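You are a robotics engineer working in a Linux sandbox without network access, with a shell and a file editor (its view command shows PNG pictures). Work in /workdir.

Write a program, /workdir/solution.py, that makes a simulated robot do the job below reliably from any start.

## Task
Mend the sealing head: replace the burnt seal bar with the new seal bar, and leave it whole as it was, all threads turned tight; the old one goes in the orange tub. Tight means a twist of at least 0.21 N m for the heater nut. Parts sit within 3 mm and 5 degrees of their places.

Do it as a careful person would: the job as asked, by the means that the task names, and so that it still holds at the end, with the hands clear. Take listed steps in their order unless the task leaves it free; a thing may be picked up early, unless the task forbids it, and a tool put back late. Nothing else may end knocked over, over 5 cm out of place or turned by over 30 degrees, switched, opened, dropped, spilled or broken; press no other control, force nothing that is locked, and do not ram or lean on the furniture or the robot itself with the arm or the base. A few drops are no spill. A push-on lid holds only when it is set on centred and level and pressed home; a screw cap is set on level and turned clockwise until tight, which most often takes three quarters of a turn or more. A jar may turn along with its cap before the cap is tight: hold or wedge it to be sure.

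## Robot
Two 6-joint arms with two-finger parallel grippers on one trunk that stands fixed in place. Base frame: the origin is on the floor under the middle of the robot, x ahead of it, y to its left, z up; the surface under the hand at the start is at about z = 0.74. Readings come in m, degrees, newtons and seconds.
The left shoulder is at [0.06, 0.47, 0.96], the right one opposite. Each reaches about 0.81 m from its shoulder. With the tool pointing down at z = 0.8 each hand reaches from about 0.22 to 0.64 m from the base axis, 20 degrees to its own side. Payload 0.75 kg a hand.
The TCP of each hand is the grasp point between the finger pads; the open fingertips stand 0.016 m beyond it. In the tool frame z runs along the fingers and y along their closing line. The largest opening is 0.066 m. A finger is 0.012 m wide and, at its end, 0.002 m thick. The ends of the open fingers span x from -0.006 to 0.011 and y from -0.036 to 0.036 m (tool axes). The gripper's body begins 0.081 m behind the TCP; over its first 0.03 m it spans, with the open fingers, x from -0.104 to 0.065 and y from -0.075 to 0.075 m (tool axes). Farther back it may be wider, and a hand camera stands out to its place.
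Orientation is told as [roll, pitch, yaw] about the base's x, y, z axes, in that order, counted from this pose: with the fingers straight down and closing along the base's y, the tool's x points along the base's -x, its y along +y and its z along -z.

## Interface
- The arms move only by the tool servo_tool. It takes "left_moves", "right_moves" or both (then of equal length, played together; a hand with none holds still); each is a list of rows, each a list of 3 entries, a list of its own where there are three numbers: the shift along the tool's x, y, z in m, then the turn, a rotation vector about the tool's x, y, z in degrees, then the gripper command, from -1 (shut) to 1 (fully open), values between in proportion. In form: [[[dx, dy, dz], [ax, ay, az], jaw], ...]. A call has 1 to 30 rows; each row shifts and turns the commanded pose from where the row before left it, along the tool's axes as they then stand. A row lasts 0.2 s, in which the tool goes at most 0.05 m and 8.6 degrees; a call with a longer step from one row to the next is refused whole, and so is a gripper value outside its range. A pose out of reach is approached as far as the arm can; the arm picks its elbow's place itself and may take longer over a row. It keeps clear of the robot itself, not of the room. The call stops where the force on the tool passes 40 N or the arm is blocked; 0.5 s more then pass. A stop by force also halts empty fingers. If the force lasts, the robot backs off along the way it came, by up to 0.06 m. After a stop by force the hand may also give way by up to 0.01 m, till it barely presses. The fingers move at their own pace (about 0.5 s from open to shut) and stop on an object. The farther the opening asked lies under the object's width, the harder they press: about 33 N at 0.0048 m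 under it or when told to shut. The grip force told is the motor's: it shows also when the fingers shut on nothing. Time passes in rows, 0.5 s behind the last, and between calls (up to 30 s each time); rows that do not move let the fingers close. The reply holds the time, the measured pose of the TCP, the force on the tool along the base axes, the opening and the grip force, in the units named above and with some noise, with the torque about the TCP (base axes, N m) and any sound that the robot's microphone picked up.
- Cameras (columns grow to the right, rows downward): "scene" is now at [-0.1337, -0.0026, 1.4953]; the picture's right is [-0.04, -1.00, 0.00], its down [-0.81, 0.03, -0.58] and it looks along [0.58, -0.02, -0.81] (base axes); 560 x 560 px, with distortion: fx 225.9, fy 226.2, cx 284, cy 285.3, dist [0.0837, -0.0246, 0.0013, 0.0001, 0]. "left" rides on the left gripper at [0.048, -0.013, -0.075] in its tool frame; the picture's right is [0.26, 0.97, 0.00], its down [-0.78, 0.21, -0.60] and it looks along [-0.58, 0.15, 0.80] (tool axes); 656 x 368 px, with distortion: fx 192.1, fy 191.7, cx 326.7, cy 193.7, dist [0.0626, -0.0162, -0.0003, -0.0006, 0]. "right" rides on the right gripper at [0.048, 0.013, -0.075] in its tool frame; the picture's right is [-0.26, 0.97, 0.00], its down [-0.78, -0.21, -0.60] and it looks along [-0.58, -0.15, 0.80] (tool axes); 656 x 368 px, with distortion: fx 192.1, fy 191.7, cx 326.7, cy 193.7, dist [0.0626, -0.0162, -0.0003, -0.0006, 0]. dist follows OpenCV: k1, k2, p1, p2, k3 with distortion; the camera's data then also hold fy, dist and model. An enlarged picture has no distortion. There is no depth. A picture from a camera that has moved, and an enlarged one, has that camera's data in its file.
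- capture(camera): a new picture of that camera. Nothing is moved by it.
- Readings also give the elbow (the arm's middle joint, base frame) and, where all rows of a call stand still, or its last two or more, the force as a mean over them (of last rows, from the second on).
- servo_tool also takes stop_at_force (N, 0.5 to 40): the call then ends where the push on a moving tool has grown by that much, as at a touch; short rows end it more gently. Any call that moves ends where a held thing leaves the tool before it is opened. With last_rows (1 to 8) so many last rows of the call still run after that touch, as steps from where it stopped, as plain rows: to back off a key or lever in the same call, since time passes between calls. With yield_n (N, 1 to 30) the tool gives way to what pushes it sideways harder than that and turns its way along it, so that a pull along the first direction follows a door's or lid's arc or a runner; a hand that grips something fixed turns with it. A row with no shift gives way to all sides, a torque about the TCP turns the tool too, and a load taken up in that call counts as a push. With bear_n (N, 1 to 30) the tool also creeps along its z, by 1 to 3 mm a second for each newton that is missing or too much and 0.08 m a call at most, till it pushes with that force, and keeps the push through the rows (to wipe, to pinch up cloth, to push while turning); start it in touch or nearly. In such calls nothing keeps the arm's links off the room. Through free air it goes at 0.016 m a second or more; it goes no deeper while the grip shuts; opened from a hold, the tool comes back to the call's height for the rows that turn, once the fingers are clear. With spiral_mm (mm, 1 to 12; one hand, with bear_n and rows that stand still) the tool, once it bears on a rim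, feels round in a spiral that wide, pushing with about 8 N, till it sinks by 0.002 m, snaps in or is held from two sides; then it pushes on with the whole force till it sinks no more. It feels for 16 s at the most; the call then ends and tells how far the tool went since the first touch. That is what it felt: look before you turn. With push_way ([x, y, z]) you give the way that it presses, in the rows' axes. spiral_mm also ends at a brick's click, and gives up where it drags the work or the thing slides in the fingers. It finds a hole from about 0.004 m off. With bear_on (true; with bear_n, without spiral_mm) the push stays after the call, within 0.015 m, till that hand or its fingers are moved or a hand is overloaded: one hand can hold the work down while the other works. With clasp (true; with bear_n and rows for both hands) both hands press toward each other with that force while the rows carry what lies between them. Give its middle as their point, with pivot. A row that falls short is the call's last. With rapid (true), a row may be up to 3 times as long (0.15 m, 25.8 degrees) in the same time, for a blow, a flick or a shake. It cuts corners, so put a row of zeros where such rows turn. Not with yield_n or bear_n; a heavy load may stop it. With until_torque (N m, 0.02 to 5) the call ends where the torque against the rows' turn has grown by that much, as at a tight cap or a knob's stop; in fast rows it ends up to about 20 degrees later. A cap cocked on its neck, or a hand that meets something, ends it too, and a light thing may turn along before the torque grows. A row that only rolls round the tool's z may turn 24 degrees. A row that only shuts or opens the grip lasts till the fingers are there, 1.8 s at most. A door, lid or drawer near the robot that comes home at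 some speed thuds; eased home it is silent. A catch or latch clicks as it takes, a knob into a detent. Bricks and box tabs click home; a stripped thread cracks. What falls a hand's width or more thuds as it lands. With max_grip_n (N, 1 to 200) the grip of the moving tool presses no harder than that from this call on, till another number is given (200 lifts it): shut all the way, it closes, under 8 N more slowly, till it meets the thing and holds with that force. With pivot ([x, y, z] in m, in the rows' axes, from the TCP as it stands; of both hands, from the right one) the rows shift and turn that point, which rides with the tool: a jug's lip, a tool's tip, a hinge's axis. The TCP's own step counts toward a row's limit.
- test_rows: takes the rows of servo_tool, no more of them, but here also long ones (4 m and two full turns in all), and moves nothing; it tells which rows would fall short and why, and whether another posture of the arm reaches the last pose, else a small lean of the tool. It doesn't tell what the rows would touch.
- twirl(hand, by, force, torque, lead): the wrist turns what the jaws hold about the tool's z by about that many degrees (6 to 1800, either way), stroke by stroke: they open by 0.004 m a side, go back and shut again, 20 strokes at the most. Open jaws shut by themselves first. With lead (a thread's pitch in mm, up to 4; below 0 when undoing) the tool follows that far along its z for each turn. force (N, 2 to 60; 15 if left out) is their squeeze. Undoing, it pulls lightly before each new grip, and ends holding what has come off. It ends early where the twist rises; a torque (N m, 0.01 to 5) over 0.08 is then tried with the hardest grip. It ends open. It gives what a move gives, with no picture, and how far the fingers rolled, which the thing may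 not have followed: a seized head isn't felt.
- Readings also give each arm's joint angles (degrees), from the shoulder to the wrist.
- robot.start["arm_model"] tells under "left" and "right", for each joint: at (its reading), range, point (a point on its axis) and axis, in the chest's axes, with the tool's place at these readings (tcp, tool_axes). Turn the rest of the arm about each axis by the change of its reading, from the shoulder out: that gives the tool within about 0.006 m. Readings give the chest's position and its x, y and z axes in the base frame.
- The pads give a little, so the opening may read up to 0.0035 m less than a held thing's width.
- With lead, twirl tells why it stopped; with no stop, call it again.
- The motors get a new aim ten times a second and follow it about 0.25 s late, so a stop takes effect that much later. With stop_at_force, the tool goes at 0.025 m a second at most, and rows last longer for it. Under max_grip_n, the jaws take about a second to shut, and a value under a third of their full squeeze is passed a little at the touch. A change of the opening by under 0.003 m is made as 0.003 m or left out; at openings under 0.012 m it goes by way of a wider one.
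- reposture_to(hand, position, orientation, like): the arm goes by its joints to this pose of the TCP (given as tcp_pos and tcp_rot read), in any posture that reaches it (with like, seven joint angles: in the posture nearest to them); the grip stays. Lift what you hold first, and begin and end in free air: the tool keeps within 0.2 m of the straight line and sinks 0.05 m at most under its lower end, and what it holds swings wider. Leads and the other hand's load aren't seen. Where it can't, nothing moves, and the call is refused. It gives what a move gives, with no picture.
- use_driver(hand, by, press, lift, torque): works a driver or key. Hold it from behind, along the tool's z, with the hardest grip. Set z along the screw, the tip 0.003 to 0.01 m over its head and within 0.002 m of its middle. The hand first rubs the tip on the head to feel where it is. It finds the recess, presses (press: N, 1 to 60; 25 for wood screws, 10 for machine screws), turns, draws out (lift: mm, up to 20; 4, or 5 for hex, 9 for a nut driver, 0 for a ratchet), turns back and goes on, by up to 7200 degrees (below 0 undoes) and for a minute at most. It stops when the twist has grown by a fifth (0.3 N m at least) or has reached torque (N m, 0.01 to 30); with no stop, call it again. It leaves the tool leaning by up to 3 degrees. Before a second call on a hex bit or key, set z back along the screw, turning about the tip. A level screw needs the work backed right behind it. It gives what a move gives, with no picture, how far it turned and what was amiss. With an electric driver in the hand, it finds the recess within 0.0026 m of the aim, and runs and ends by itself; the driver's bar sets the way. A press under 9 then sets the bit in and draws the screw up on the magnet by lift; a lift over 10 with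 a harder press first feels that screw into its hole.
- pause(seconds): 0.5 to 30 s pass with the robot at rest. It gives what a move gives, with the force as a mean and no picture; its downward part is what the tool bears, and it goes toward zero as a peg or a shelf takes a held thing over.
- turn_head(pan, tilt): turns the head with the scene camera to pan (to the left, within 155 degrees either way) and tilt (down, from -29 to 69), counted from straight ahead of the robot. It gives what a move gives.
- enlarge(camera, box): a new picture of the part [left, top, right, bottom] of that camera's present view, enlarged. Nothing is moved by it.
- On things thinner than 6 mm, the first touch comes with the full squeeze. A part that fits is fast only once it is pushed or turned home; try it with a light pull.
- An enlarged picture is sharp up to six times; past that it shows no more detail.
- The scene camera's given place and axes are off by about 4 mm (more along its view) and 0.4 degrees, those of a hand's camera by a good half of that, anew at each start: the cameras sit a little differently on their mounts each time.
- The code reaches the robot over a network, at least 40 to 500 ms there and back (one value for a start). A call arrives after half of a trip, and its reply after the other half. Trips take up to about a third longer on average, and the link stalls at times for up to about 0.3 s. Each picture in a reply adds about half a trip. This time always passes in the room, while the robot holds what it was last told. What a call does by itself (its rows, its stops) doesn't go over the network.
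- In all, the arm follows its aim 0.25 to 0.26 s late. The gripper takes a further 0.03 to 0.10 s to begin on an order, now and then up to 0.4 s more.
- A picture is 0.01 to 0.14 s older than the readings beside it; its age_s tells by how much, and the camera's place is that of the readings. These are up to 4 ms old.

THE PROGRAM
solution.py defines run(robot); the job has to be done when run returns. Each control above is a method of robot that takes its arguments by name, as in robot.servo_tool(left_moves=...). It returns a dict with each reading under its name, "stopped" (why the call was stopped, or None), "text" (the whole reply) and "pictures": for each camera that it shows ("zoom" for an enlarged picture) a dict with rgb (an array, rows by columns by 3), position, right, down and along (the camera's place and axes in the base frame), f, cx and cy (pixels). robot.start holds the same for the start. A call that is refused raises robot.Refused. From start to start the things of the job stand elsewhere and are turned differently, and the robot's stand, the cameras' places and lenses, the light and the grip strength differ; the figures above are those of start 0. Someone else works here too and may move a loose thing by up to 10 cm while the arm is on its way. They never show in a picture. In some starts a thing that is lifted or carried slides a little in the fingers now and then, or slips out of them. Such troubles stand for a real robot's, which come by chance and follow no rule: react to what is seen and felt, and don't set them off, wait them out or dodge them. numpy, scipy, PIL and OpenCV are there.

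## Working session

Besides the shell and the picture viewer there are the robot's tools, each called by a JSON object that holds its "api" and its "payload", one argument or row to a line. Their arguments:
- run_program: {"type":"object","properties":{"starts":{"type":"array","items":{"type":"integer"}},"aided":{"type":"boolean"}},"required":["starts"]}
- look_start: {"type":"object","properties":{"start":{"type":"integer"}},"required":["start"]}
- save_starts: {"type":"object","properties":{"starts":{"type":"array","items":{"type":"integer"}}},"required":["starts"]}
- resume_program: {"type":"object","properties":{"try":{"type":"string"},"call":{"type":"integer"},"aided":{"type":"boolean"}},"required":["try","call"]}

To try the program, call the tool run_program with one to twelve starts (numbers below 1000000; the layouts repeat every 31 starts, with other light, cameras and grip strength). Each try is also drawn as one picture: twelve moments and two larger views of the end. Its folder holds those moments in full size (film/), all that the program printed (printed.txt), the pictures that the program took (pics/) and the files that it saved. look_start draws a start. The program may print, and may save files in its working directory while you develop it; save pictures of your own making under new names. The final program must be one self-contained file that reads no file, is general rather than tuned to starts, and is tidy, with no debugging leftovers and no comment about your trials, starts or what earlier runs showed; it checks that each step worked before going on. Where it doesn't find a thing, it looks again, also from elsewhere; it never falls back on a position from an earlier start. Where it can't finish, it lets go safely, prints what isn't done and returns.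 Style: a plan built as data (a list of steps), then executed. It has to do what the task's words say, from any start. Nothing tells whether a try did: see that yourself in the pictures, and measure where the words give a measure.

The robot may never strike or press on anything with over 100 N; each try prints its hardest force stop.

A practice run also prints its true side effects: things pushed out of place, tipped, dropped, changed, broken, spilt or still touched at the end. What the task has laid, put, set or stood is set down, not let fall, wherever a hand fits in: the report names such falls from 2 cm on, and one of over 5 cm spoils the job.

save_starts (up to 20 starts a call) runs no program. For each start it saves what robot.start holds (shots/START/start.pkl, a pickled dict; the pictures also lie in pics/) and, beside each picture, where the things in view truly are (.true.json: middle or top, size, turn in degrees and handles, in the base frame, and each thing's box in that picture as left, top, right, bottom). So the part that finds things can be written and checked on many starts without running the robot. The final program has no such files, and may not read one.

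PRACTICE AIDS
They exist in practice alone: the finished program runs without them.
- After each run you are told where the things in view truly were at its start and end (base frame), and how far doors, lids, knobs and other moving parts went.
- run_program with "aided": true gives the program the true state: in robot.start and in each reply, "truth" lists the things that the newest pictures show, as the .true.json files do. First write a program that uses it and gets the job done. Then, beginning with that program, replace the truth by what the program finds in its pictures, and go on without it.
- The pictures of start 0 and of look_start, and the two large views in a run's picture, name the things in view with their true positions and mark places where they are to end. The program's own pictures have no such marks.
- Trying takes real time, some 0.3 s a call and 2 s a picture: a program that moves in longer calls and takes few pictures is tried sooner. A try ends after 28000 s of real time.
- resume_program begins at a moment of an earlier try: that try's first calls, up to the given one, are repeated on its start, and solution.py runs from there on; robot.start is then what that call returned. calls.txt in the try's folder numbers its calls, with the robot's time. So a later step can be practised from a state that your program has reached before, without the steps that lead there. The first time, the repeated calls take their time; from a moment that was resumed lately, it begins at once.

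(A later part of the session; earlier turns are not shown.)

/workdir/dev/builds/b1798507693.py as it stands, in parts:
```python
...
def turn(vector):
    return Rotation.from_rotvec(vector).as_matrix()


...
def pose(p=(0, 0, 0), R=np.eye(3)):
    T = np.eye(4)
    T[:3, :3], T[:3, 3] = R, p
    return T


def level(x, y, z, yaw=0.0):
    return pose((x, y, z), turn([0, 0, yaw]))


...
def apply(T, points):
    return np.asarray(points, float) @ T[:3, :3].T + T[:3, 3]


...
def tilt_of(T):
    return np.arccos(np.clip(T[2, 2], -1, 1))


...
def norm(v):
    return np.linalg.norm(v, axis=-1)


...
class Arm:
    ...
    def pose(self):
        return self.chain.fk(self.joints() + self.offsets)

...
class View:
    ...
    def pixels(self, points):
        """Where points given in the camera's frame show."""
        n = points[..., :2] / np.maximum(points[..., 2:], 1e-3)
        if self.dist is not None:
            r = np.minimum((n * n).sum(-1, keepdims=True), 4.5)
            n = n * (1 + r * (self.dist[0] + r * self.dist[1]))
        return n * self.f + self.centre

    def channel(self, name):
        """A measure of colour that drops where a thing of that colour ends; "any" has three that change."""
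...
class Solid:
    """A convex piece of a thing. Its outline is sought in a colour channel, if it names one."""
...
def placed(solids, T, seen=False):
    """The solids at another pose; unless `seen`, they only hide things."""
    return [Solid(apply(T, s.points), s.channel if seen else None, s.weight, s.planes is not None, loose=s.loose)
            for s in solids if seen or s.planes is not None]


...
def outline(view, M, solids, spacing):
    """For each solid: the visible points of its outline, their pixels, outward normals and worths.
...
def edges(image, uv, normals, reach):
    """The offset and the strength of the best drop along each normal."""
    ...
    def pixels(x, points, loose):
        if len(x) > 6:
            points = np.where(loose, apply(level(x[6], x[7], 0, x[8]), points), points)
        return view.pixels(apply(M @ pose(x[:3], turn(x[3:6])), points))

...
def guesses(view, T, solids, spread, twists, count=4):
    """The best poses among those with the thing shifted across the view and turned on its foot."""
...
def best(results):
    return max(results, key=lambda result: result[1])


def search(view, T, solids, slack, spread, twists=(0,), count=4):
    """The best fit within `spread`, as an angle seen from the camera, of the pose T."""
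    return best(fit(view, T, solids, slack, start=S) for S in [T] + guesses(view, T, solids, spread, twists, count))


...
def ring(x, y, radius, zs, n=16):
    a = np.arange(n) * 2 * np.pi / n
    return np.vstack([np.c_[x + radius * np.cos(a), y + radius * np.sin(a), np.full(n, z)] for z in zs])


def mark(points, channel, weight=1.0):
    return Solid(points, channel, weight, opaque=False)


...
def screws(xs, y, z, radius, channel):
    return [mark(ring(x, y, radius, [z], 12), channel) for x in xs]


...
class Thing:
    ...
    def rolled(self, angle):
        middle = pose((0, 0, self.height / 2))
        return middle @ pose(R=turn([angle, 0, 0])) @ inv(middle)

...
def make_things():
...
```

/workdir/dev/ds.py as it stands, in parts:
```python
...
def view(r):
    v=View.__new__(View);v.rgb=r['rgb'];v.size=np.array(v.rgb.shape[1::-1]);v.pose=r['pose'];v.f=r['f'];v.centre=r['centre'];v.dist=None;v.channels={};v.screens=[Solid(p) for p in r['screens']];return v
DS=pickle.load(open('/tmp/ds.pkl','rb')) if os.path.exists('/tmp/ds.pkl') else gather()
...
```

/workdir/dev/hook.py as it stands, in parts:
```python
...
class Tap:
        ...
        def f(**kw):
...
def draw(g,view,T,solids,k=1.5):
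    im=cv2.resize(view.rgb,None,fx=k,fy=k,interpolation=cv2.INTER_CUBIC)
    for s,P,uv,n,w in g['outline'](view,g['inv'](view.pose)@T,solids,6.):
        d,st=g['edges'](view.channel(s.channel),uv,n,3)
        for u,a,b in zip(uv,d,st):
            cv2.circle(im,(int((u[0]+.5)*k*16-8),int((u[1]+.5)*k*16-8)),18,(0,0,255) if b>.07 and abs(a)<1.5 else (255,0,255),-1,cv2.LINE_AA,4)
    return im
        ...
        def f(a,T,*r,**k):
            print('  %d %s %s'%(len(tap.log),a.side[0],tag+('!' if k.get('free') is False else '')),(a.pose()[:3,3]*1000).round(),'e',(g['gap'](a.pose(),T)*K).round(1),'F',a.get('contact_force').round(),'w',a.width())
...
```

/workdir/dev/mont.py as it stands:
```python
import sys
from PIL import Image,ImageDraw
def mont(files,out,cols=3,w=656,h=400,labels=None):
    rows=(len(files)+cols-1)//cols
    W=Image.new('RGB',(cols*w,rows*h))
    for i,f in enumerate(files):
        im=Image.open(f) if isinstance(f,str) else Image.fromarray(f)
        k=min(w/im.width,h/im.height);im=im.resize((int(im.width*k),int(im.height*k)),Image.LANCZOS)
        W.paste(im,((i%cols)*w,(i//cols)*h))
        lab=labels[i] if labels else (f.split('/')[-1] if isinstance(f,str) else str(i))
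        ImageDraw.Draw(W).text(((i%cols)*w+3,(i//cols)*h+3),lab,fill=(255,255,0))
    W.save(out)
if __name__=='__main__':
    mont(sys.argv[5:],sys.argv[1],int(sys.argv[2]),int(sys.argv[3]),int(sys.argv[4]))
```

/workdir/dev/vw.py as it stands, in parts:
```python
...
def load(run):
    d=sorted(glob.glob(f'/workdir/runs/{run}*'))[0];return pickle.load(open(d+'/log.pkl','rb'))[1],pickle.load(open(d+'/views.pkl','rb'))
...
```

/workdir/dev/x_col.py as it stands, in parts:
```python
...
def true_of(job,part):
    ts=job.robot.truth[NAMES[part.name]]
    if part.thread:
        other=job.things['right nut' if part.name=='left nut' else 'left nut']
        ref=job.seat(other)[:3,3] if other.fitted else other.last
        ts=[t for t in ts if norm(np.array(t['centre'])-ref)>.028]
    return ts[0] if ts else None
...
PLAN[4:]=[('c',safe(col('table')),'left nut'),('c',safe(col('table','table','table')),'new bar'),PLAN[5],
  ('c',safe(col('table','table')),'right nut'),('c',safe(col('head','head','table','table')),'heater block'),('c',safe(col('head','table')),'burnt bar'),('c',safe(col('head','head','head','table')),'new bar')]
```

View /workdir/dev/a.png

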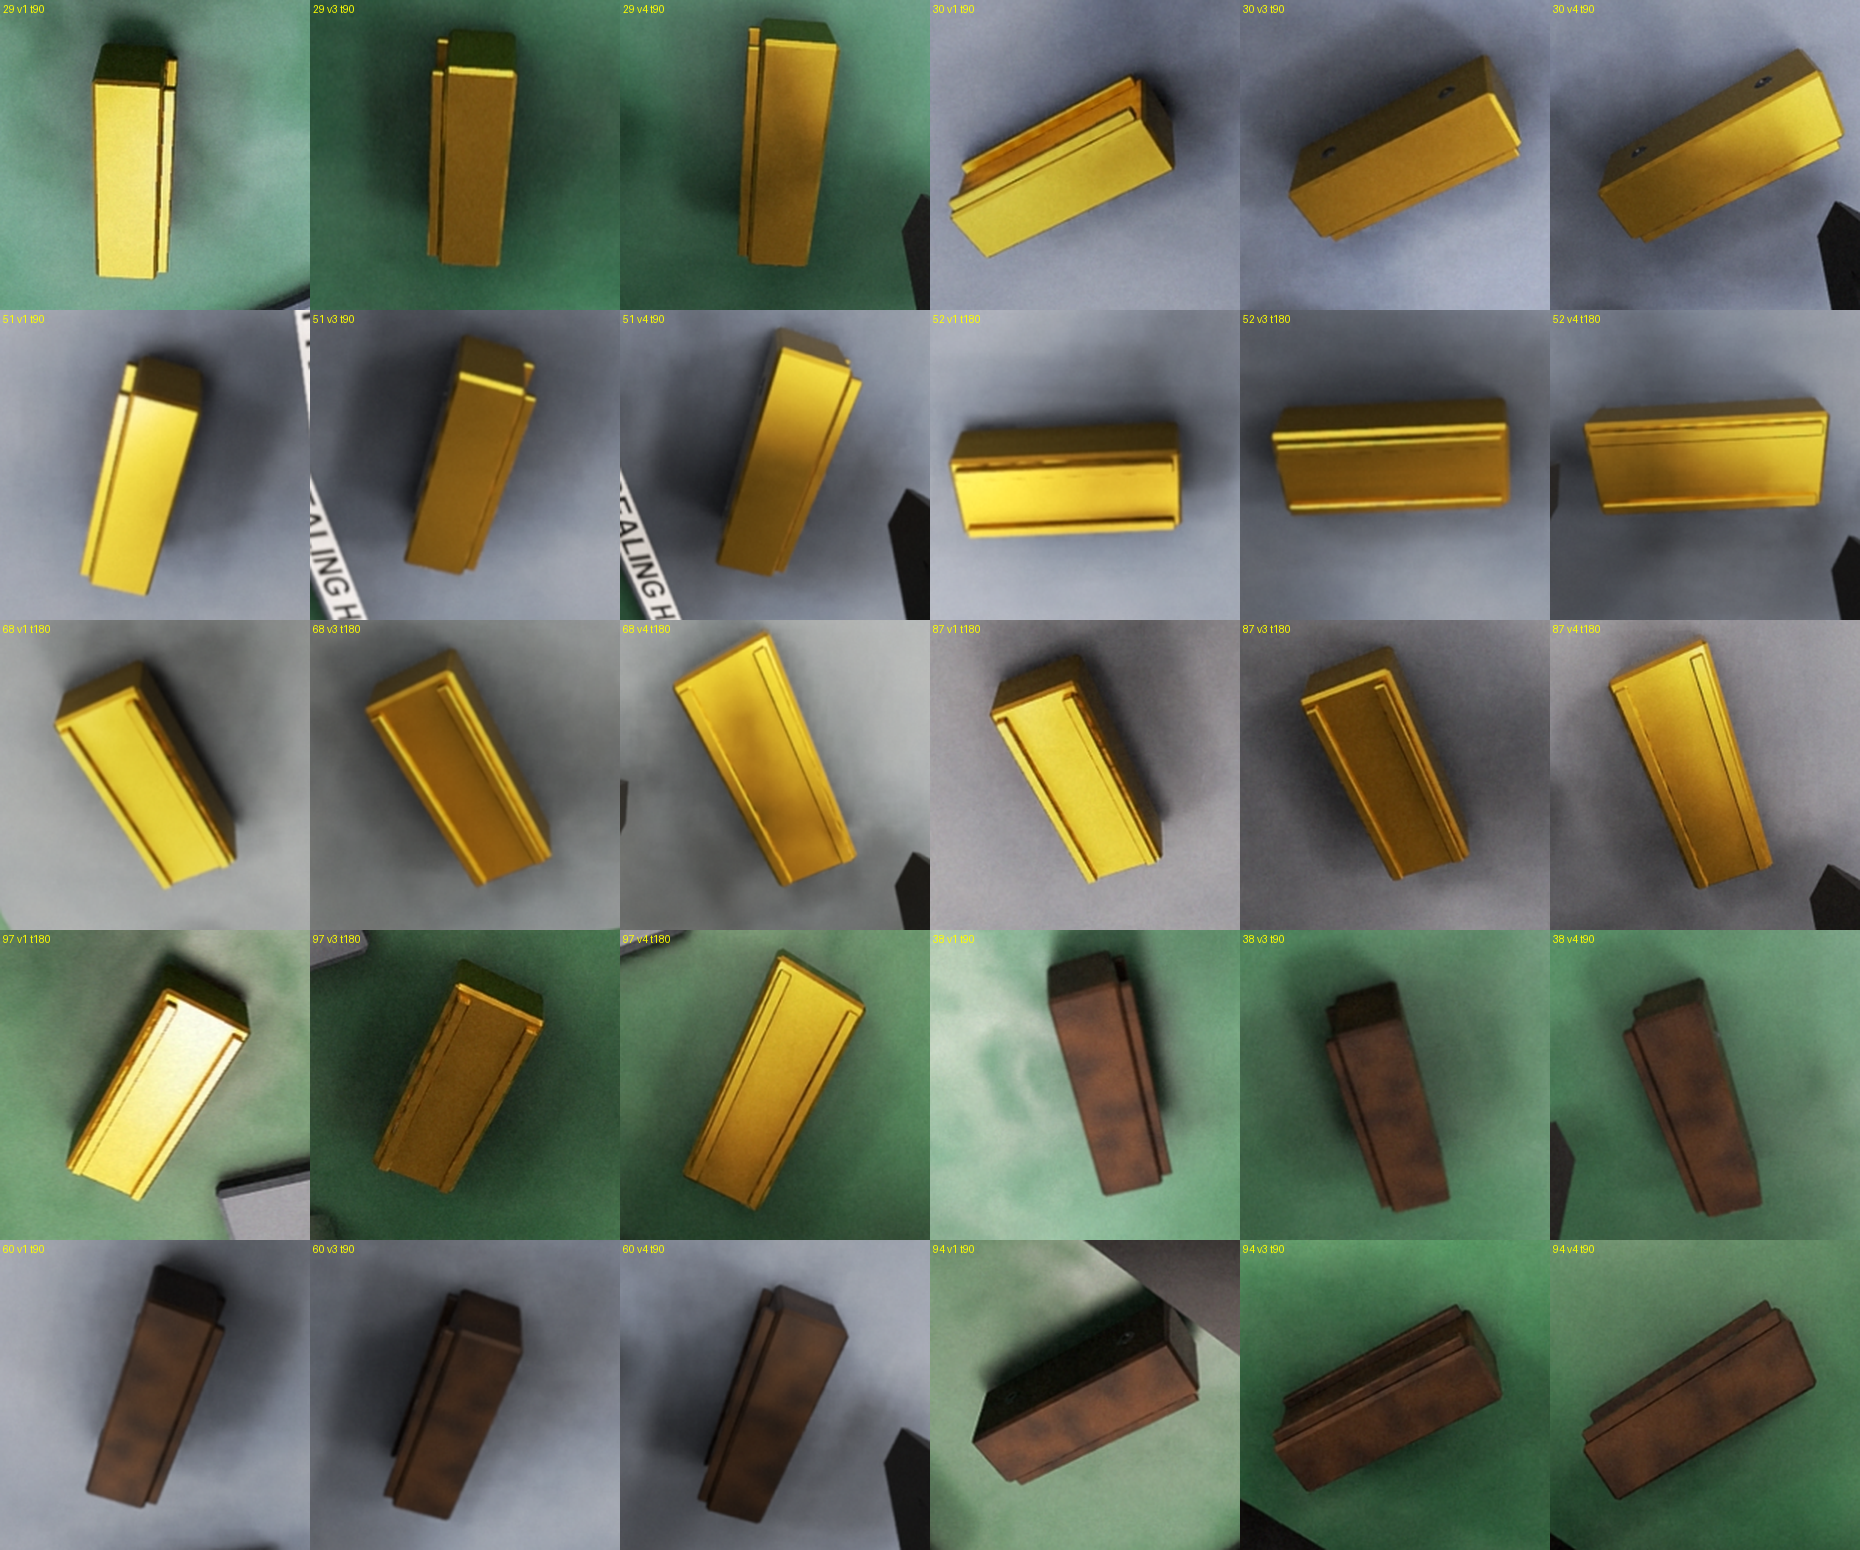

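View /workdir/dev/b.png

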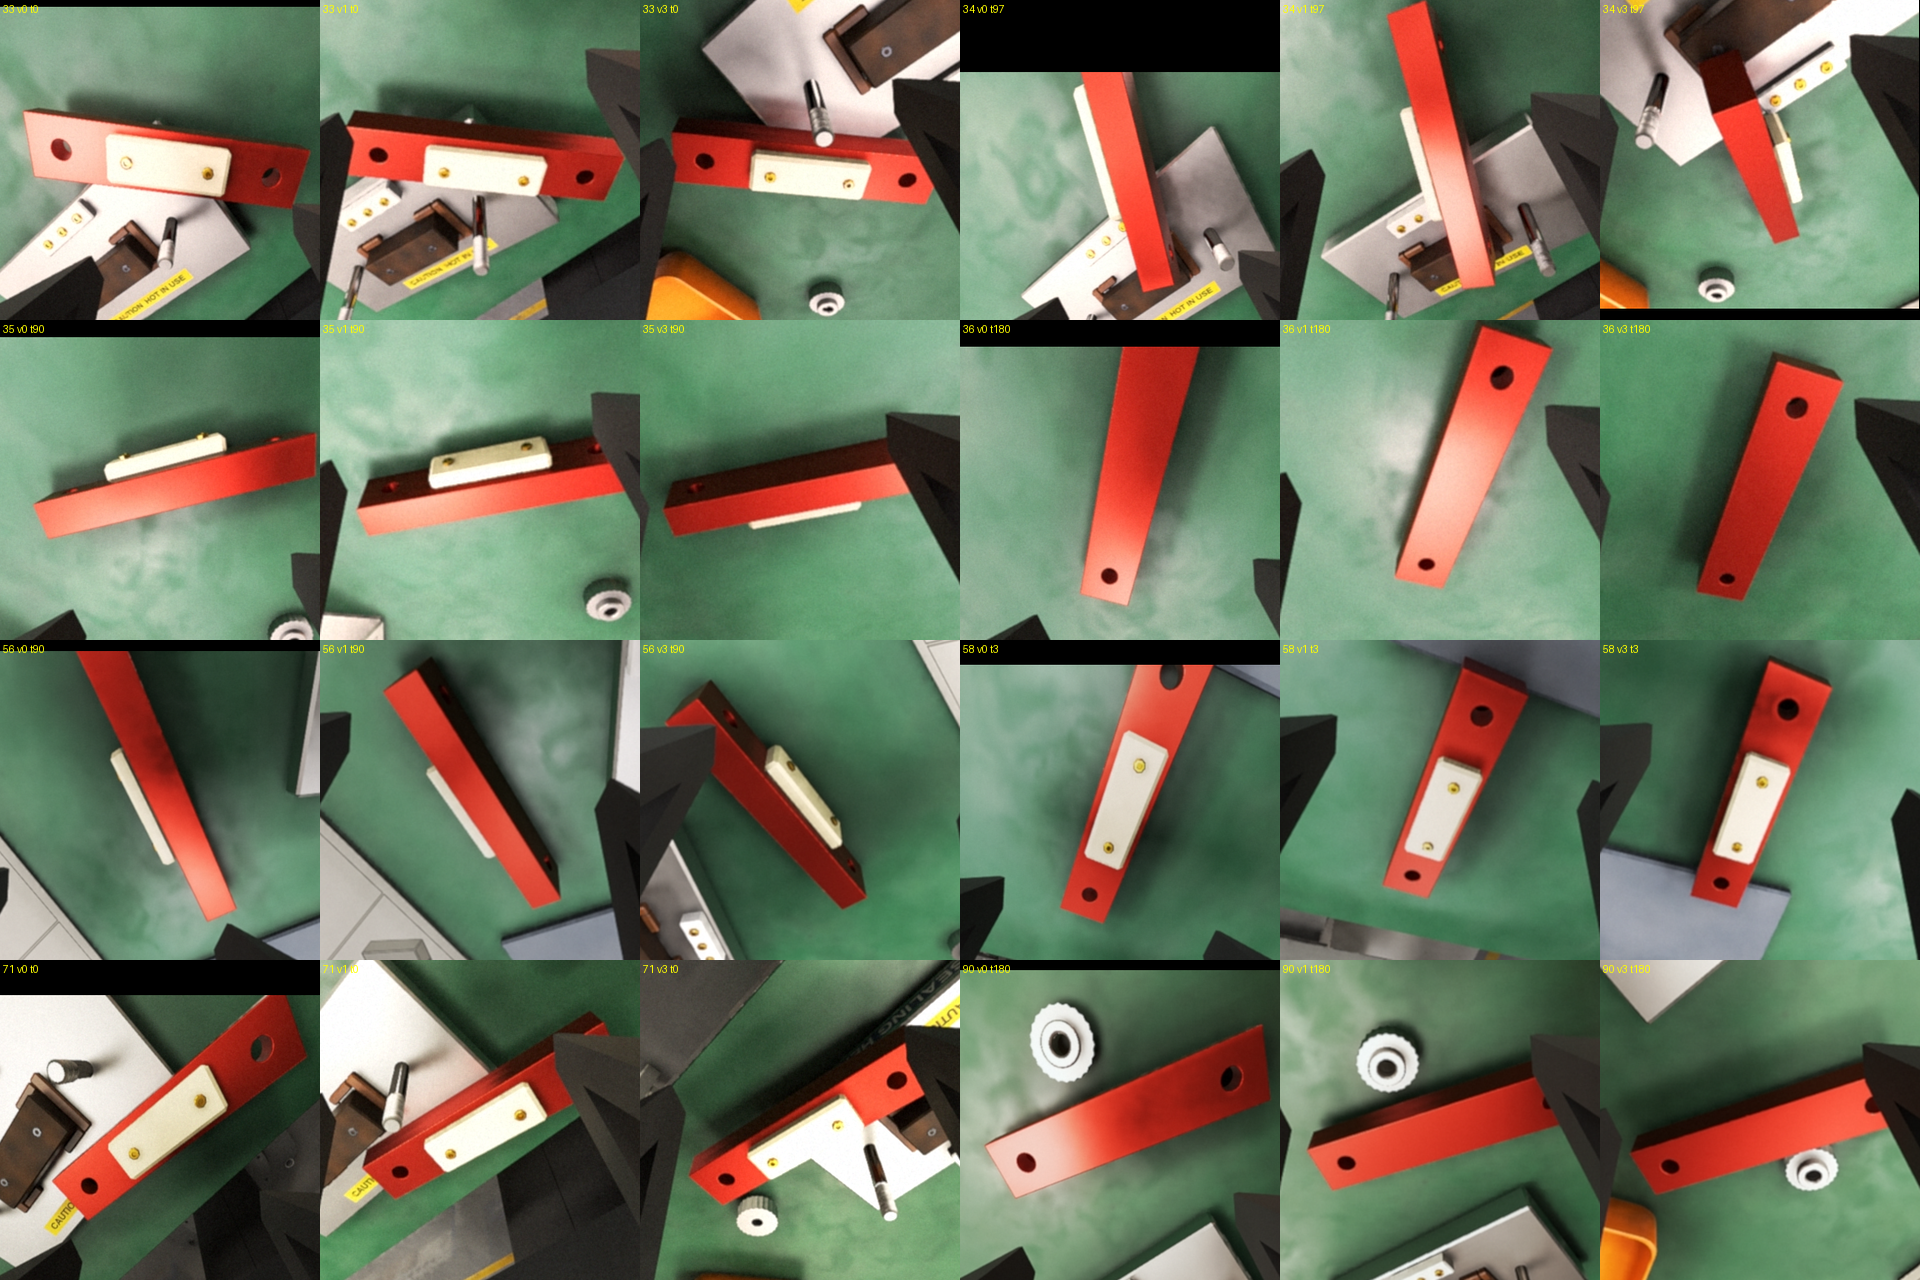

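```bash
cd /workdir/dev; cat > ex1.py <<'E'
from ds import *
TH=make_things()
def barm(ch,z0=.003,ry=(.008,.0105),rx=.0285,rw=1.):
    return [Solid(box(0.0296,(-0.0118,0.0118),(z0,0.0197),0.0006),ch),
      *[Solid(box(rx,sorted(np.array(ry)*s),(0,z0)),'any',rw) for s in(-1,1)],
      mark(box(0.029,(-0.0115,0.0115),(0.0196,0.0196)),"any"),*BAR_SCREWS]
if __name__=='__main__':
    ims=[];L=[]
    for i in (29,30,51,52,68,97):
        s=DS[i];t=s['t'];S=barm('yellow');th=TH['new bar']
        for k in (1,3,4):
            v=view(s['views'][k]);c=np.array(t['centre'])+s['views'][k]['delta'];R=[]
            for face in ([90,-90] if t['tilt']==90 else [180]):
                lean=th.rolled(face*DEG);so=placed(S,lean,True)
                for G in guesses(v,level(c[0],c[1],c[2]-.01),so,WIDE,np.arange(0,180,10)*DEG,3):
                    T,sc=fit(v,G,so,[.02,.02,.02,.1,.1,.3]);R.append((T@lean,sc))
            T,sc=best(R);im=draw(me,v,T,S,3)
            u=(v.pixels(apply(inv(v.pose)@T,[0,0,.01]))*3).astype(int);r=int(.038/norm(T[:3,3]-v.pose[:3,3])*v.f[0]*3)
            ims.append(np.pad(im,((r,r),(r,r),(0,0)))[u[1]:u[1]+2*r,u[0]:u[0]+2*r]);L.append('%d %d %.2f'%(i,k,sc))
    mont(ims,'a.png',5,390,390,L)
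E
python3 ex1.py
```

```text
(no output)
```

View /workdir/dev/a.png

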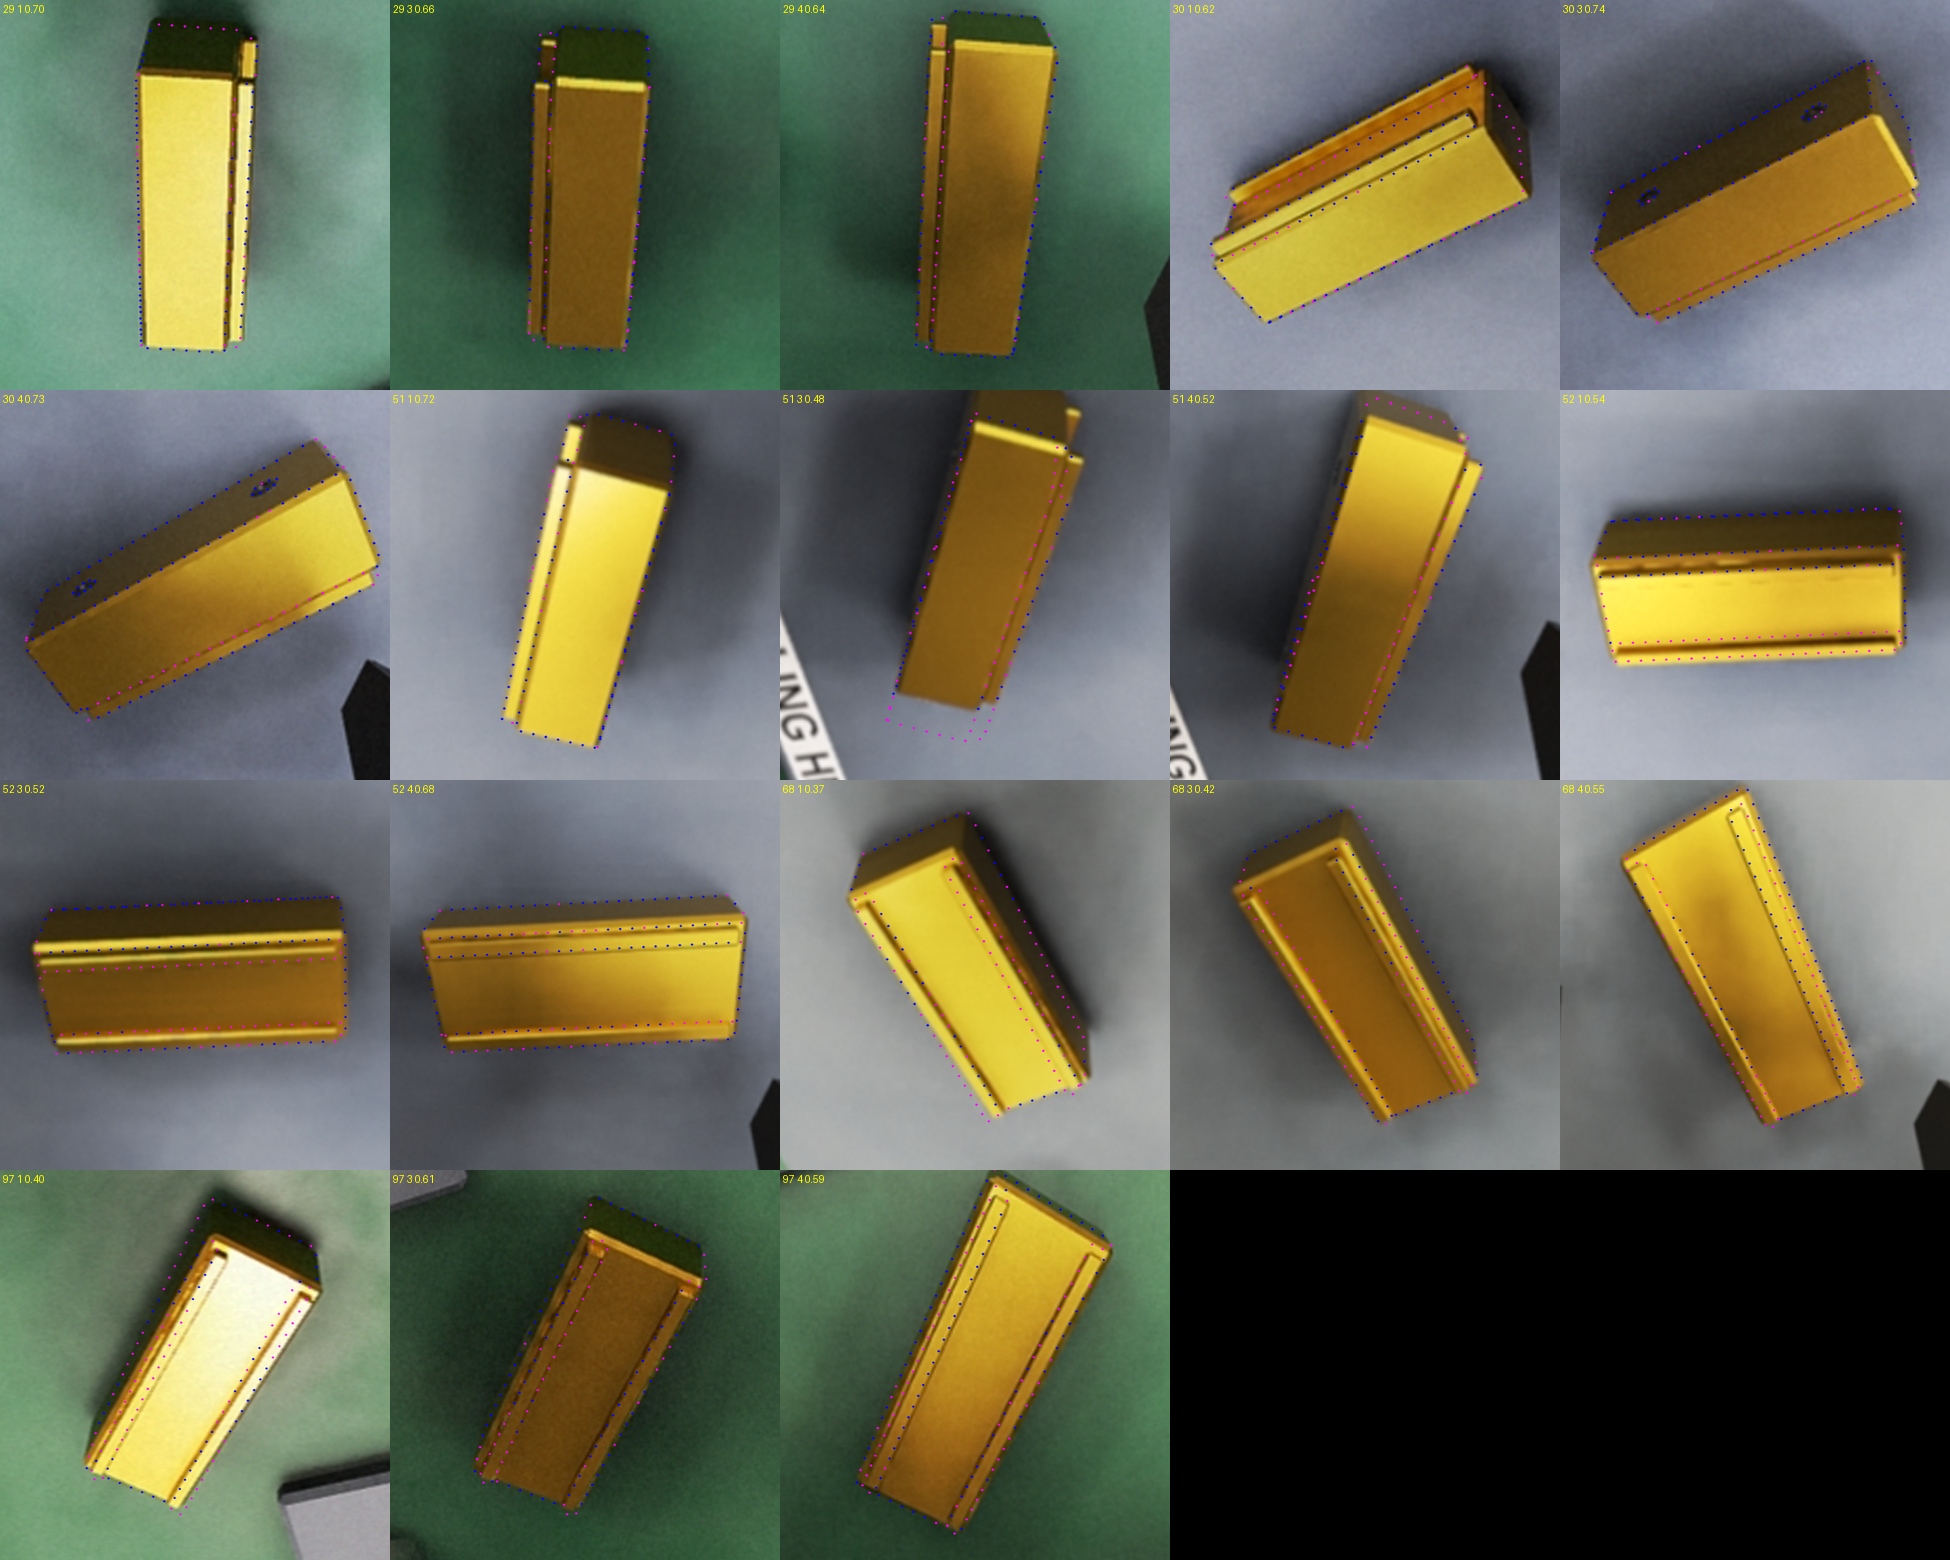

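```bash
cd /workdir/dev; cat > ex2.py <<'E'
from ds import *
import multiprocessing as mp
cv2.setNumThreads(1)
TH=make_things()
def barm(ch):
    return [Solid(box(0.0296,(-0.0118,0.0118),(.003,0.0197),0.0006),ch),
      *[Solid(box(.0285,ys,(0,.003)),'any',.5) for ys in((-.0105,-.008),(.008,.0105))],
      *[mark(box(0.029,(-0.0113,0.0113),(z,z)),"any",.5) for z in(.003,.0196)],
      *[mark(box(0.029,(y-1e-5,y),(.0035,.0193)),"any",.5) for y in(-.0118,.0118)],
      *[mark(ring(x,0,.0024,[.0199],12),'any',2) for x in(-.018,.018)]]
MODEL={'new bar':barm('yellow'),'burnt bar':barm('any'),'heater block':BLOCK+screws((-STUD_X,STUD_X),0,-.0007,.0048,'dark'),'left nut':NUT,'right nut':NUT}
def support(view,T,solids,c=.45):
    total=0
    for solid,_,uv,normals,worth in outline(view,inv(view.pose)@T,solids,3.0):
        offset,strength=edges(view.channel(solid.channel),uv,normals,3)
        total+=worth@(np.clip((strength-.06)/.12,0,1)*(np.abs(offset)<1.5)-c)
    return total
def head_solids(s):
    for t in TH.values(): t.fitted=t.name in s['fitted']
    parts=[so for p in TH.values() if p.fitted for so in placed(p.solids,pose(p.seat))]
    return CARRIER+parts+([] if TH['heater block'].fitted else POCKET)
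def views(s,ks=(1,2,3)):
    V=[]
    for k in ks:
        v=view(s['views'][k]);v.head=s['views'][k]['head']
        v.screens+=placed(head_solids(s),inv(v.pose)@v.head);V.append(v)
    return V
def spots(s):
    rng=np.random.default_rng(int(s['id'].replace(':','')));c=np.array(s['t']['centre'])+s['views'][1]['delta']+np.r_[rng.normal(0,.004,2),0]
    eye=s['after'][1]['pose'][:3,3];near=norm(c[:2]-s['head'][:2,3])<.13
    return [eye+(c-eye)*(z-eye[2])/(c[2]-eye[2]) for z in TABLE+.013+np.array((0,.022,.045,.065) if near else (0,))],near
def hyps(v,th,S,sp,near):
    R=[]
    faces=(0,46,90,180) if th.thread else (0,90,180)
    if near: faces=(0,23,46,90,135,180) if th.thread else (0,30,60,90,135,180)
    for face in faces:
        lean=pose(R=turn([face*DEG,0,0]))@pose((0,0,-th.height/2));so=placed(S,lean,True)
        tw=np.arange(0,360/(th.repeats if face%180==0 else 1),10)*DEG
        for p in sp:
            for G in guesses(v,pose(p),so,WIDE,tw,3):
                T,sc=fit(v,G,so,[.02]*3+[(12 if near else 4)*DEG]*2+[15*DEG]);R.append((T@lean,support(v,T,so)))
    return sorted(R,key=lambda r:-r[1])
def one(i):
    s=DS[i];th=TH[s['name']];S=MODEL[th.name];V=views(s);sp,near=spots(s);t0=time.time()
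    H=[hyps(v,th,S,sp,near) for v in V]
    return i,H,time.time()-t0
if __name__=='__main__':
    with mp.Pool(2) as P: R=P.map(one,[i for i in range(len(DS)) if i not in(5,14,25)],1)
    pickle.dump(R,open('/tmp/ex2.pkl','wb'))
    for i,H,dt in R:
        s=DS[i];th=TH[s['name']];c=np.array(s['t']['centre'])+s['views'][1]['delta'];o=''
        for h in H:
            T,e=h[0];ok=abs(tilt_of(T)/DEG-s['t']['tilt'])<20;d=norm(apply(T,[0,0,th.height/2])-c)*1000
            alt=next((e2 for T2,e2 in h if np.arccos(np.clip(T2[:3,2]@T[:3,2],-1,1))>35*DEG),-99)
            o+=' | %s t%3.0f d%3.0f e%4.0f alt%4.0f'%(' ' if ok and d<22 else 'X',tilt_of(T)/DEG,d,e,alt)
        print('%2d %-6s z%2.0f t%3d'%(i,s['name'][:6],(c[2]-.74)*1000,s['t']['tilt']),o,'%.0fs'%dt)
E
time python3 ex2.py
```

```text
Still running in the background as job /tmp/bash_jobs.1000/f2b66fc2571b (pid 10178).
```

```bash
cat /tmp/bash_jobs.1000/f2b66fc2571b/stdout | sed 's/  */ /g'; cat /tmp/bash_jobs.1000/f2b66fc2571b/stderr
```

```text
 0 left n z23 t 90 | t 90 d 17 e -22 alt -24 | t 90 d 17 e -24 alt -37 | t 90 d 11 e -8 alt -40 3s
 1 left n z37 t 90 | X t135 d 28 e 6 alt 2 | t 90 d 4 e 29 alt 3 | X t 89 d 38 e 1 alt -2 23s
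 2 left n z23 t 90 | X t 46 d 19 e -28 alt -30 | X t 47 d 21 e -31 alt -32 | t 90 d 1 e 14 alt -34 4s
 3 left n z37 t 90 | X t 23 d 27 e 3 alt 2 | X t 46 d 39 e 3 alt 0 | t 90 d 4 e 34 alt -2 22s
 4 left n z17 t 0 | t 0 d 1 e 54 alt -7 | t 0 d 3 e 47 alt -15 | t 0 d 4 e 30 alt -7 3s
 6 left n z31 t 0 | t 0 d 1 e 48 alt 1 | t 0 d 2 e 51 alt -4 | t 1 d 3 e 34 alt 1 21s
 7 left n z23 t 90 | X t 90 d 23 e -15 alt -29 | t 90 d 21 e -20 alt -34 | X t 46 d 11 e -21 alt -35 3s
 8 left n z17 t 0 | t 0 d 3 e 1 alt -10 | t 1 d 2 e 1 alt -27 | t 0 d 4 e 23 alt 0 3s
 9 left n z13 t 46 | t 46 d 4 e 29 alt -24 | t 46 d 5 e 47 alt -21 | t 47 d 4 e 27 alt -16 3s
10 left n z15 t 90 | t 90 d 12 e -21 alt -29 | X t180 d 4 e -34 alt -36 | t 91 d 5 e 31 alt -23 2s
11 left n z 9 t180 | X t 0 d 7 e 11 alt -4 | X t 1 d 9 e 23 alt 20 | X t 0 d 8 e 16 alt -6 2s
12 left n z15 t 90 | X t 0 d 35 e -2 alt -11 | X t 90 d 82 e -5 alt -10 | X t 0 d 35 e -13 alt -25 22s
13 left n z17 t180 | X t 0 d 7 e 13 alt 8 | X t 0 d 7 e 33 alt 13 | X t 0 d 7 e 20 alt -6 2s
15 left n z13 t 46 | X t 90 d 12 e -21 alt -23 | t 46 d 1 e 26 alt -35 | t 46 d 5 e 43 alt -29 4s
16 left n z17 t 0 | t 1 d 7 e 52 alt -5 | t 1 d 5 e 59 alt 5 | t 0 d 9 e 38 alt 9 3s
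17 left n z 9 t180 | X t 1 d 6 e 28 alt 13 | X t 1 d 5 e 31 alt 11 | X t 0 d 6 e 9 alt 9 4s
18 left n z17 t 0 | t 1 d 6 e 53 alt -10 | t 0 d 3 e 54 alt 13 | t 0 d 8 e 43 alt 14 3s
19 left n z17 t 0 | t 1 d 8 e 57 alt -6 | t 1 d 5 e 57 alt -3 | t 0 d 10 e 46 alt 9 4s
20 left n z17 t 0 | t 0 d 3 e 53 alt -9 | t 1 d 1 e 56 alt 8 | t 0 d 3 e 29 alt 16 3s
21 left n z15 t 90 | X t 89 d 91 e -16 alt -16 | t 92 d 3 e 15 alt 1 | t 89 d 4 e 12 alt 1 26s
22 left n z17 t 0 | t 1 d 2 e 55 alt -3 | t 0 d 4 e 54 alt 16 | t 0 d 6 e 43 alt -5 3s
23 left n z17 t 0 | t 1 d 3 e 54 alt 7 | t 0 d 4 e 45 alt -5 | t 0 d 7 e 38 alt -6 4s
24 left n z76 t 24 | t 24 d 1 e 41 alt 0 | t 24 d 2 e 52 alt 6 | t 24 d 3 e 60 alt 1 17s
26 left n z21 t 46 | X t 90 d 7 e -31 alt -37 | X t 90 d 20 e -36 alt -38 | t 46 d 7 e 53 alt -24 3s
27 left n z21 t 46 | t 46 d 7 e 40 alt 5 | X t 90 d 12 e -19 alt -30 | X t 46 d 43 e -16 alt -24 3s
28 new ba z18 t 0 | t 1 d 8 e 41 alt 6 | t 1 d 6 e 66 alt 0 | t 1 d 5 e 60 alt 23 7s
29 new ba z12 t 90 | t 90 d 6 e 28 alt 13 | t 89 d 6 e -7 alt -13 | t 91 d 5 e 19 alt -5 7s
30 new ba z20 t 90 | t 91 d 8 e 2 alt -24 | X t180 d 16 e -4 alt -9 | X t 1 d 6 e -8 alt -17 7s
31 right z 9 t180 | X t 1 d 13 e 18 alt -3 | X t 1 d 9 e 28 alt 4 | X t 0 d 11 e 22 alt -6 3s
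32 right z 9 t180 | X t 1 d 10 e 24 alt -5 | X t 1 d 6 e 23 alt 7 | X t 0 d 8 e 19 alt -10 4s
33 heater z35 t 0 | X t178 d 10 e 15 alt 7 | X t179 d 15 e 25 alt 21 | X t179 d 14 e 3 alt -0 36s
34 heater z37 t 97 | X t 91 d 31 e -7 alt -12 | X t 60 d 30 e -1 alt -4 | X t 94 d 30 e 5 alt -3 34s
35 heater z15 t 90 | t 91 d 7 e 9 alt 2 | t 90 d 8 e 22 alt 22 | t 89 d 13 e 9 alt 0 3s
36 heater z13 t180 | t180 d 9 e 18 alt 4 | t180 d 5 e 28 alt -5 | t180 d 9 e 15 alt -8 4s
37 burnt z38 t136 | X t 21 d 31 e 13 alt 9 | t130 d 6 e 11 alt 0 | t137 d 5 e 27 alt 14 68s
38 burnt z12 t 90 | t 90 d 7 e 28 alt 5 | t 89 d 2 e 12 alt -4 | t 92 d 6 e 22 alt 2 8s
39 new ba z40 t172 | t176 d 4 e 5 alt 0 | X t 61 d 13 e 19 alt -2 | t174 d 4 e 33 alt -7 61s
40 new ba z37 t 11 | X t137 d 17 e 13 alt 10 | t 6 d 6 e 16 alt -3 | t 7 d 5 e 31 alt 0 63s
41 left n z17 t180 | X t 1 d 7 e 14 alt 0 | X t 0 d 7 e 17 alt 13 | X t 0 d 8 e 2 alt -7 3s
42 new ba z20 t 90 | X t 1 d 12 e -11 alt -13 | X t 0 d 12 e -20 alt -30 | t 89 d 3 e 25 alt -18 6s
43 new ba z18 t 0 | t 0 d 5 e 62 alt 2 | t 1 d 4 e 48 alt 16 | t 1 d 4 e 53 alt 7 8s
44 new ba z18 t 0 | t 1 d 4 e 52 alt 3 | t 1 d 4 e 38 alt 5 | t 0 d 2 e 49 alt 14 7s
45 left n z17 t 0 | t 1 d 6 e 36 alt -17 | t 1 d 4 e 41 alt 3 | t 0 d 2 e 26 alt 1 3s
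46 new ba z18 t 0 | t 1 d 5 e 44 alt 7 | t 1 d 2 e 60 alt 1 | t 1 d 1 e 38 alt 6 6s
47 new ba z18 t 0 | t 1 d 4 e 50 alt 2 | t 1 d 2 e 45 alt -0 | t 1 d 1 e 33 alt -10 6s
48 new ba z18 t 0 | t 1 d 5 e 43 alt -2 | t 0 d 3 e 37 alt -5 | t 1 d 1 e 50 alt 2 6s
49 left n z17 t 0 | t 1 d 7 e 47 alt -13 | t 1 d 4 e 45 alt -12 | t 1 d 2 e 19 alt -5 3s
50 new ba z18 t 0 | t 1 d 5 e 56 alt -4 | t 0 d 4 e 48 alt 15 | t 1 d 3 e 39 alt 6 7s
51 new ba z20 t 90 | t 90 d 6 e 25 alt 3 | t 90 d 5 e 21 alt 1 | t 90 d 2 e 2 alt -17 6s
52 new ba z18 t180 | t178 d 6 e 13 alt 3 | t179 d 4 e 13 alt 8 | X t 1 d 4 e 19 alt 19 7s
53 right z 9 t180 | X t 2 d 6 e 27 alt 6 | X t 1 d 6 e 17 alt 13 | X t 0 d 8 e 26 alt 16 22s
54 right z 9 t180 | X t 1 d 6 e 25 alt 5 | t179 d 2 e 25 alt 23 | X t 0 d 8 e 15 alt 2 3s
55 heater z13 t 0 | t 1 d 1 e 13 alt 6 | X t180 d 11 e 28 alt 27 | X t180 d 8 e 12 alt 1 4s
56 heater z15 t 90 | t 86 d 1 e 6 alt -11 | t 88 d 6 e 23 alt 9 | X t179 d 96 e 9 alt 6 31s
57 heater z21 t 0 | X t179 d 10 e 23 alt 4 | X t180 d 13 e 5 alt -1 | X t180 d 13 e 24 alt 24 3s
58 heater z17 t 3 | t 3 d 3 e 35 alt 21 | X t179 d 9 e 17 alt 9 | X t180 d 10 e 21 alt 12 3s
59 burnt z37 t 99 | X t173 d 24 e 9 alt 0 | X t 0 d 38 e 2 alt 0 | X t 73 d 5 e 3 alt -15 68s
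60 burnt z20 t 90 | t 91 d 2 e 31 alt 4 | X t 0 d 7 e -2 alt -7 | t 90 d 6 e 38 alt 21 7s
61 new ba z38 t180 | t173 d 1 e 0 alt 0 | t174 d 5 e 7 alt -4 | t178 d 5 e 8 alt -7 62s
62 new ba z34 t 90 | t 89 d 3 e 21 alt 3 | t 86 d 4 e 4 alt 3 | t 90 d 5 e 12 alt 3 64s
63 new ba z12 t 90 | t 89 d 4 e 41 alt 4 | X t 7 d 4 e -2 alt -2 | t 90 d 12 e 17 alt -0 62s
64 new ba z20 t 90 | t 90 d 4 e -3 alt -13 | t 90 d 5 e 31 alt -7 | t 90 d 3 e 22 alt 7 8s
65 left n z17 t180 | X t 0 d 5 e 10 alt 10 | X t 1 d 4 e 20 alt -0 | X t 1 d 4 e 15 alt -5 4s
66 new ba z20 t 90 | X t 0 d 5 e -15 alt -21 | t 91 d 3 e -9 alt -10 | t 91 d 1 e 3 alt -5 6s
67 new ba z20 t 90 | t 90 d 6 e 3 alt -21 | t 88 d 4 e 6 alt -25 | X t 1 d 10 e -13 alt -15 6s
68 new ba z18 t180 | X t 91 d 15 e -2 alt -12 | t180 d 2 e -17 alt -25 | t178 d 3 e 19 alt 16 7s
69 right z15 t 90 | X t180 d 11 e -27 alt -33 | t 90 d 8 e -22 alt -34 | t 90 d 8 e 3 alt -16 3s
70 right z 9 t 0 | t 0 d 2 e 54 alt -0 | t 1 d 3 e 56 alt 2 | t 1 d 6 e 54 alt -8 3s
71 heater z35 t 0 | t 3 d 1 e 25 alt 20 | X t174 d 14 e 19 alt 12 | X t177 d 14 e 14 alt 4 35s
72 heater z13 t 0 | t 1 d 1 e 30 alt 29 | X t180 d 10 e 26 alt 14 | X t179 d 10 e 29 alt 24 3s
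73 heater z13 t 0 | X t179 d 8 e 19 alt 9 | X t178 d 5 e 25 alt 9 | t 1 d 3 e 4 alt 3 3s
74 heater z13 t 0 | X t178 d 2 e 7 alt 3 | X t179 d 10 e 13 alt 9 | t 2 d 3 e 25 alt 17 3s
75 left n z17 t 0 | t 1 d 5 e 45 alt -17 | t 1 d 1 e 47 alt -16 | t 0 d 4 e 11 alt -18 3s
76 new ba z18 t 0 | t 1 d 3 e 43 alt 7 | t 1 d 2 e 44 alt -1 | t 1 d 2 e 41 alt 6 7s
77 new ba z20 t 90 | t 90 d 2 e 5 alt -6 | X t179 d 13 e -3 alt -21 | X t180 d 5 e -10 alt -24 6s
78 new ba z20 t 90 | X t 2 d 10 e -14 alt -30 | t 91 d 3 e 3 alt -17 | t 90 d 2 e -19 alt -25 6s
79 right z15 t 90 | t 91 d 3 e 30 alt -26 | t 90 d 20 e -29 alt -34 | t 91 d 5 e 4 alt -14 3s
80 left n z17 t 0 | t 1 d 8 e 57 alt -12 | t 1 d 3 e 57 alt -4 | t 0 d 9 e 36 alt 18 3s
81 new ba z20 t 90 | X t179 d 33 e -15 alt -35 | X t179 d 34 e -18 alt -19 | X t 2 d 41 e -10 alt -12 7s
82 new ba z20 t 90 | t 90 d 10 e -3 alt -14 | X t179 d 7 e 2 alt -23 | t 90 d 11 e 36 alt 9 7s
83 new ba z20 t 90 | t 90 d 8 e 24 alt 4 | t 90 d 4 e 32 alt 29 | t 90 d 9 e 0 alt -3 7s
84 right z15 t 90 | t 90 d 5 e 5 alt -30 | t 91 d 6 e 19 alt -32 | t 92 d 6 e 22 alt -27 3s
85 left n z23 t 90 | X t 45 d 22 e -8 alt -13 | X t 46 d 16 e -23 alt -34 | t 90 d 3 e 7 alt -20 4s
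86 new ba z18 t180 | t179 d 2 e 32 alt -7 | t179 d 2 e 8 alt 5 | t179 d 2 e 27 alt 10 7s
87 new ba z18 t180 | X t 1 d 3 e 20 alt -5 | t179 d 2 e 12 alt -27 | t179 d 2 e 33 alt 12 7s
88 right z 9 t 0 | t 1 d 2 e 45 alt -7 | t 1 d 3 e 52 alt -14 | t 0 d 4 e 50 alt 1 3s
89 right z 9 t180 | X t 1 d 5 e 20 alt 1 | X t 1 d 4 e 23 alt -2 | X t 1 d 4 e 26 alt -7 4s
90 heater z13 t180 | t180 d 3 e 28 alt 4 | t179 d 2 e 34 alt 4 | t180 d 4 e 24 alt 0 3s
91 heater z13 t 0 | X t180 d 8 e 22 alt 18 | X t179 d 14 e 20 alt 19 | X t180 d 9 e 33 alt 19 3s
92 heater z13 t 0 | X t178 d 9 e 21 alt 4 | t 2 d 7 e 14 alt 14 | X t179 d 7 e 18 alt 18 4s
93 heater z13 t 0 | X t179 d 7 e 9 alt 1 | X t179 d 9 e 19 alt 6 | X t179 d 6 e 24 alt 15 3s
94 burnt z12 t 90 | t 90 d 3 e -26 alt -27 | t 91 d 5 e 45 alt -1 | t 91 d 4 e 6 alt -4 9s
95 burnt z20 t 90 | t 91 d 2 e 29 alt 9 | X t180 d 6 e 6 alt -2 | t 90 d 5 e 21 alt 5 8s
96 new ba z35 t 19 | t 19 d 1 e 41 alt 0 | t 23 d 3 e 24 alt -3 | t 21 d 4 e 28 alt -17 65s
97 new ba z10 t180 | t179 d 4 e 5 alt -11 | t178 d 4 e 16 alt 14 | t179 d 3 e 9 alt -9 8s
98 new ba z37 t170 | t174 d 2 e 20 alt 0 | X t177 d 26 e 7 alt 1 | t177 d 5 e 20 alt -4 65s
99 new ba z18 t180 | X t 0 d 5 e 16 alt -0 | t179 d 6 e 21 alt -22 | t179 d 8 e 15 alt 2 7s

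real	10m17.685s
user	18m53.871s
sys	0m25.967s
```

```bash
cd /workdir/dev; cat > exv.py <<'E'
from ex2 import *
def pic(v,T,S,th,z=2.5,r=None):
    im=draw(me,v,T,S,z);c=apply(inv(v.pose)@T,[0,0,th.height/2]);u=(v.pixels(c)*z).astype(int);r=int((r or th.length+.011)/c[2]*v.f[0]*z)
    return np.pad(im,((r+400,r+400),(r+400,r+400),(0,0)))[u[1]+400:u[1]+400+2*r,u[0]+400:u[0]+400+2*r]
if __name__=='__main__':
    R={i:H for i,H,dt in pickle.load(open('/tmp/ex2.pkl','rb'))};ims=[];L=[]
    for i in (0,2,10,26,69,13,57,91):
        s=DS[i];th=TH[s['name']];S=MODEL[th.name];V=views(s);c=np.array(s['t']['centre'])+s['views'][1]['delta']
        good=[(T,e) for h in R[i] for T,e in h if abs(tilt_of(T)/DEG-s['t']['tilt'])<15]
        T0=best(good)[0]
        for v in V:
            T,sc=search(v,T0,S,[.005]*3+[.05]*3,.08);ims.append(pic(v,T,S,th,3));L.append('%d %.2f e%.0f'%(i,sc,support(v,T,S)))
    mont(ims,'a.png',6,320,320,L)
E
python3 exv.py
```

```text
(no output)
```

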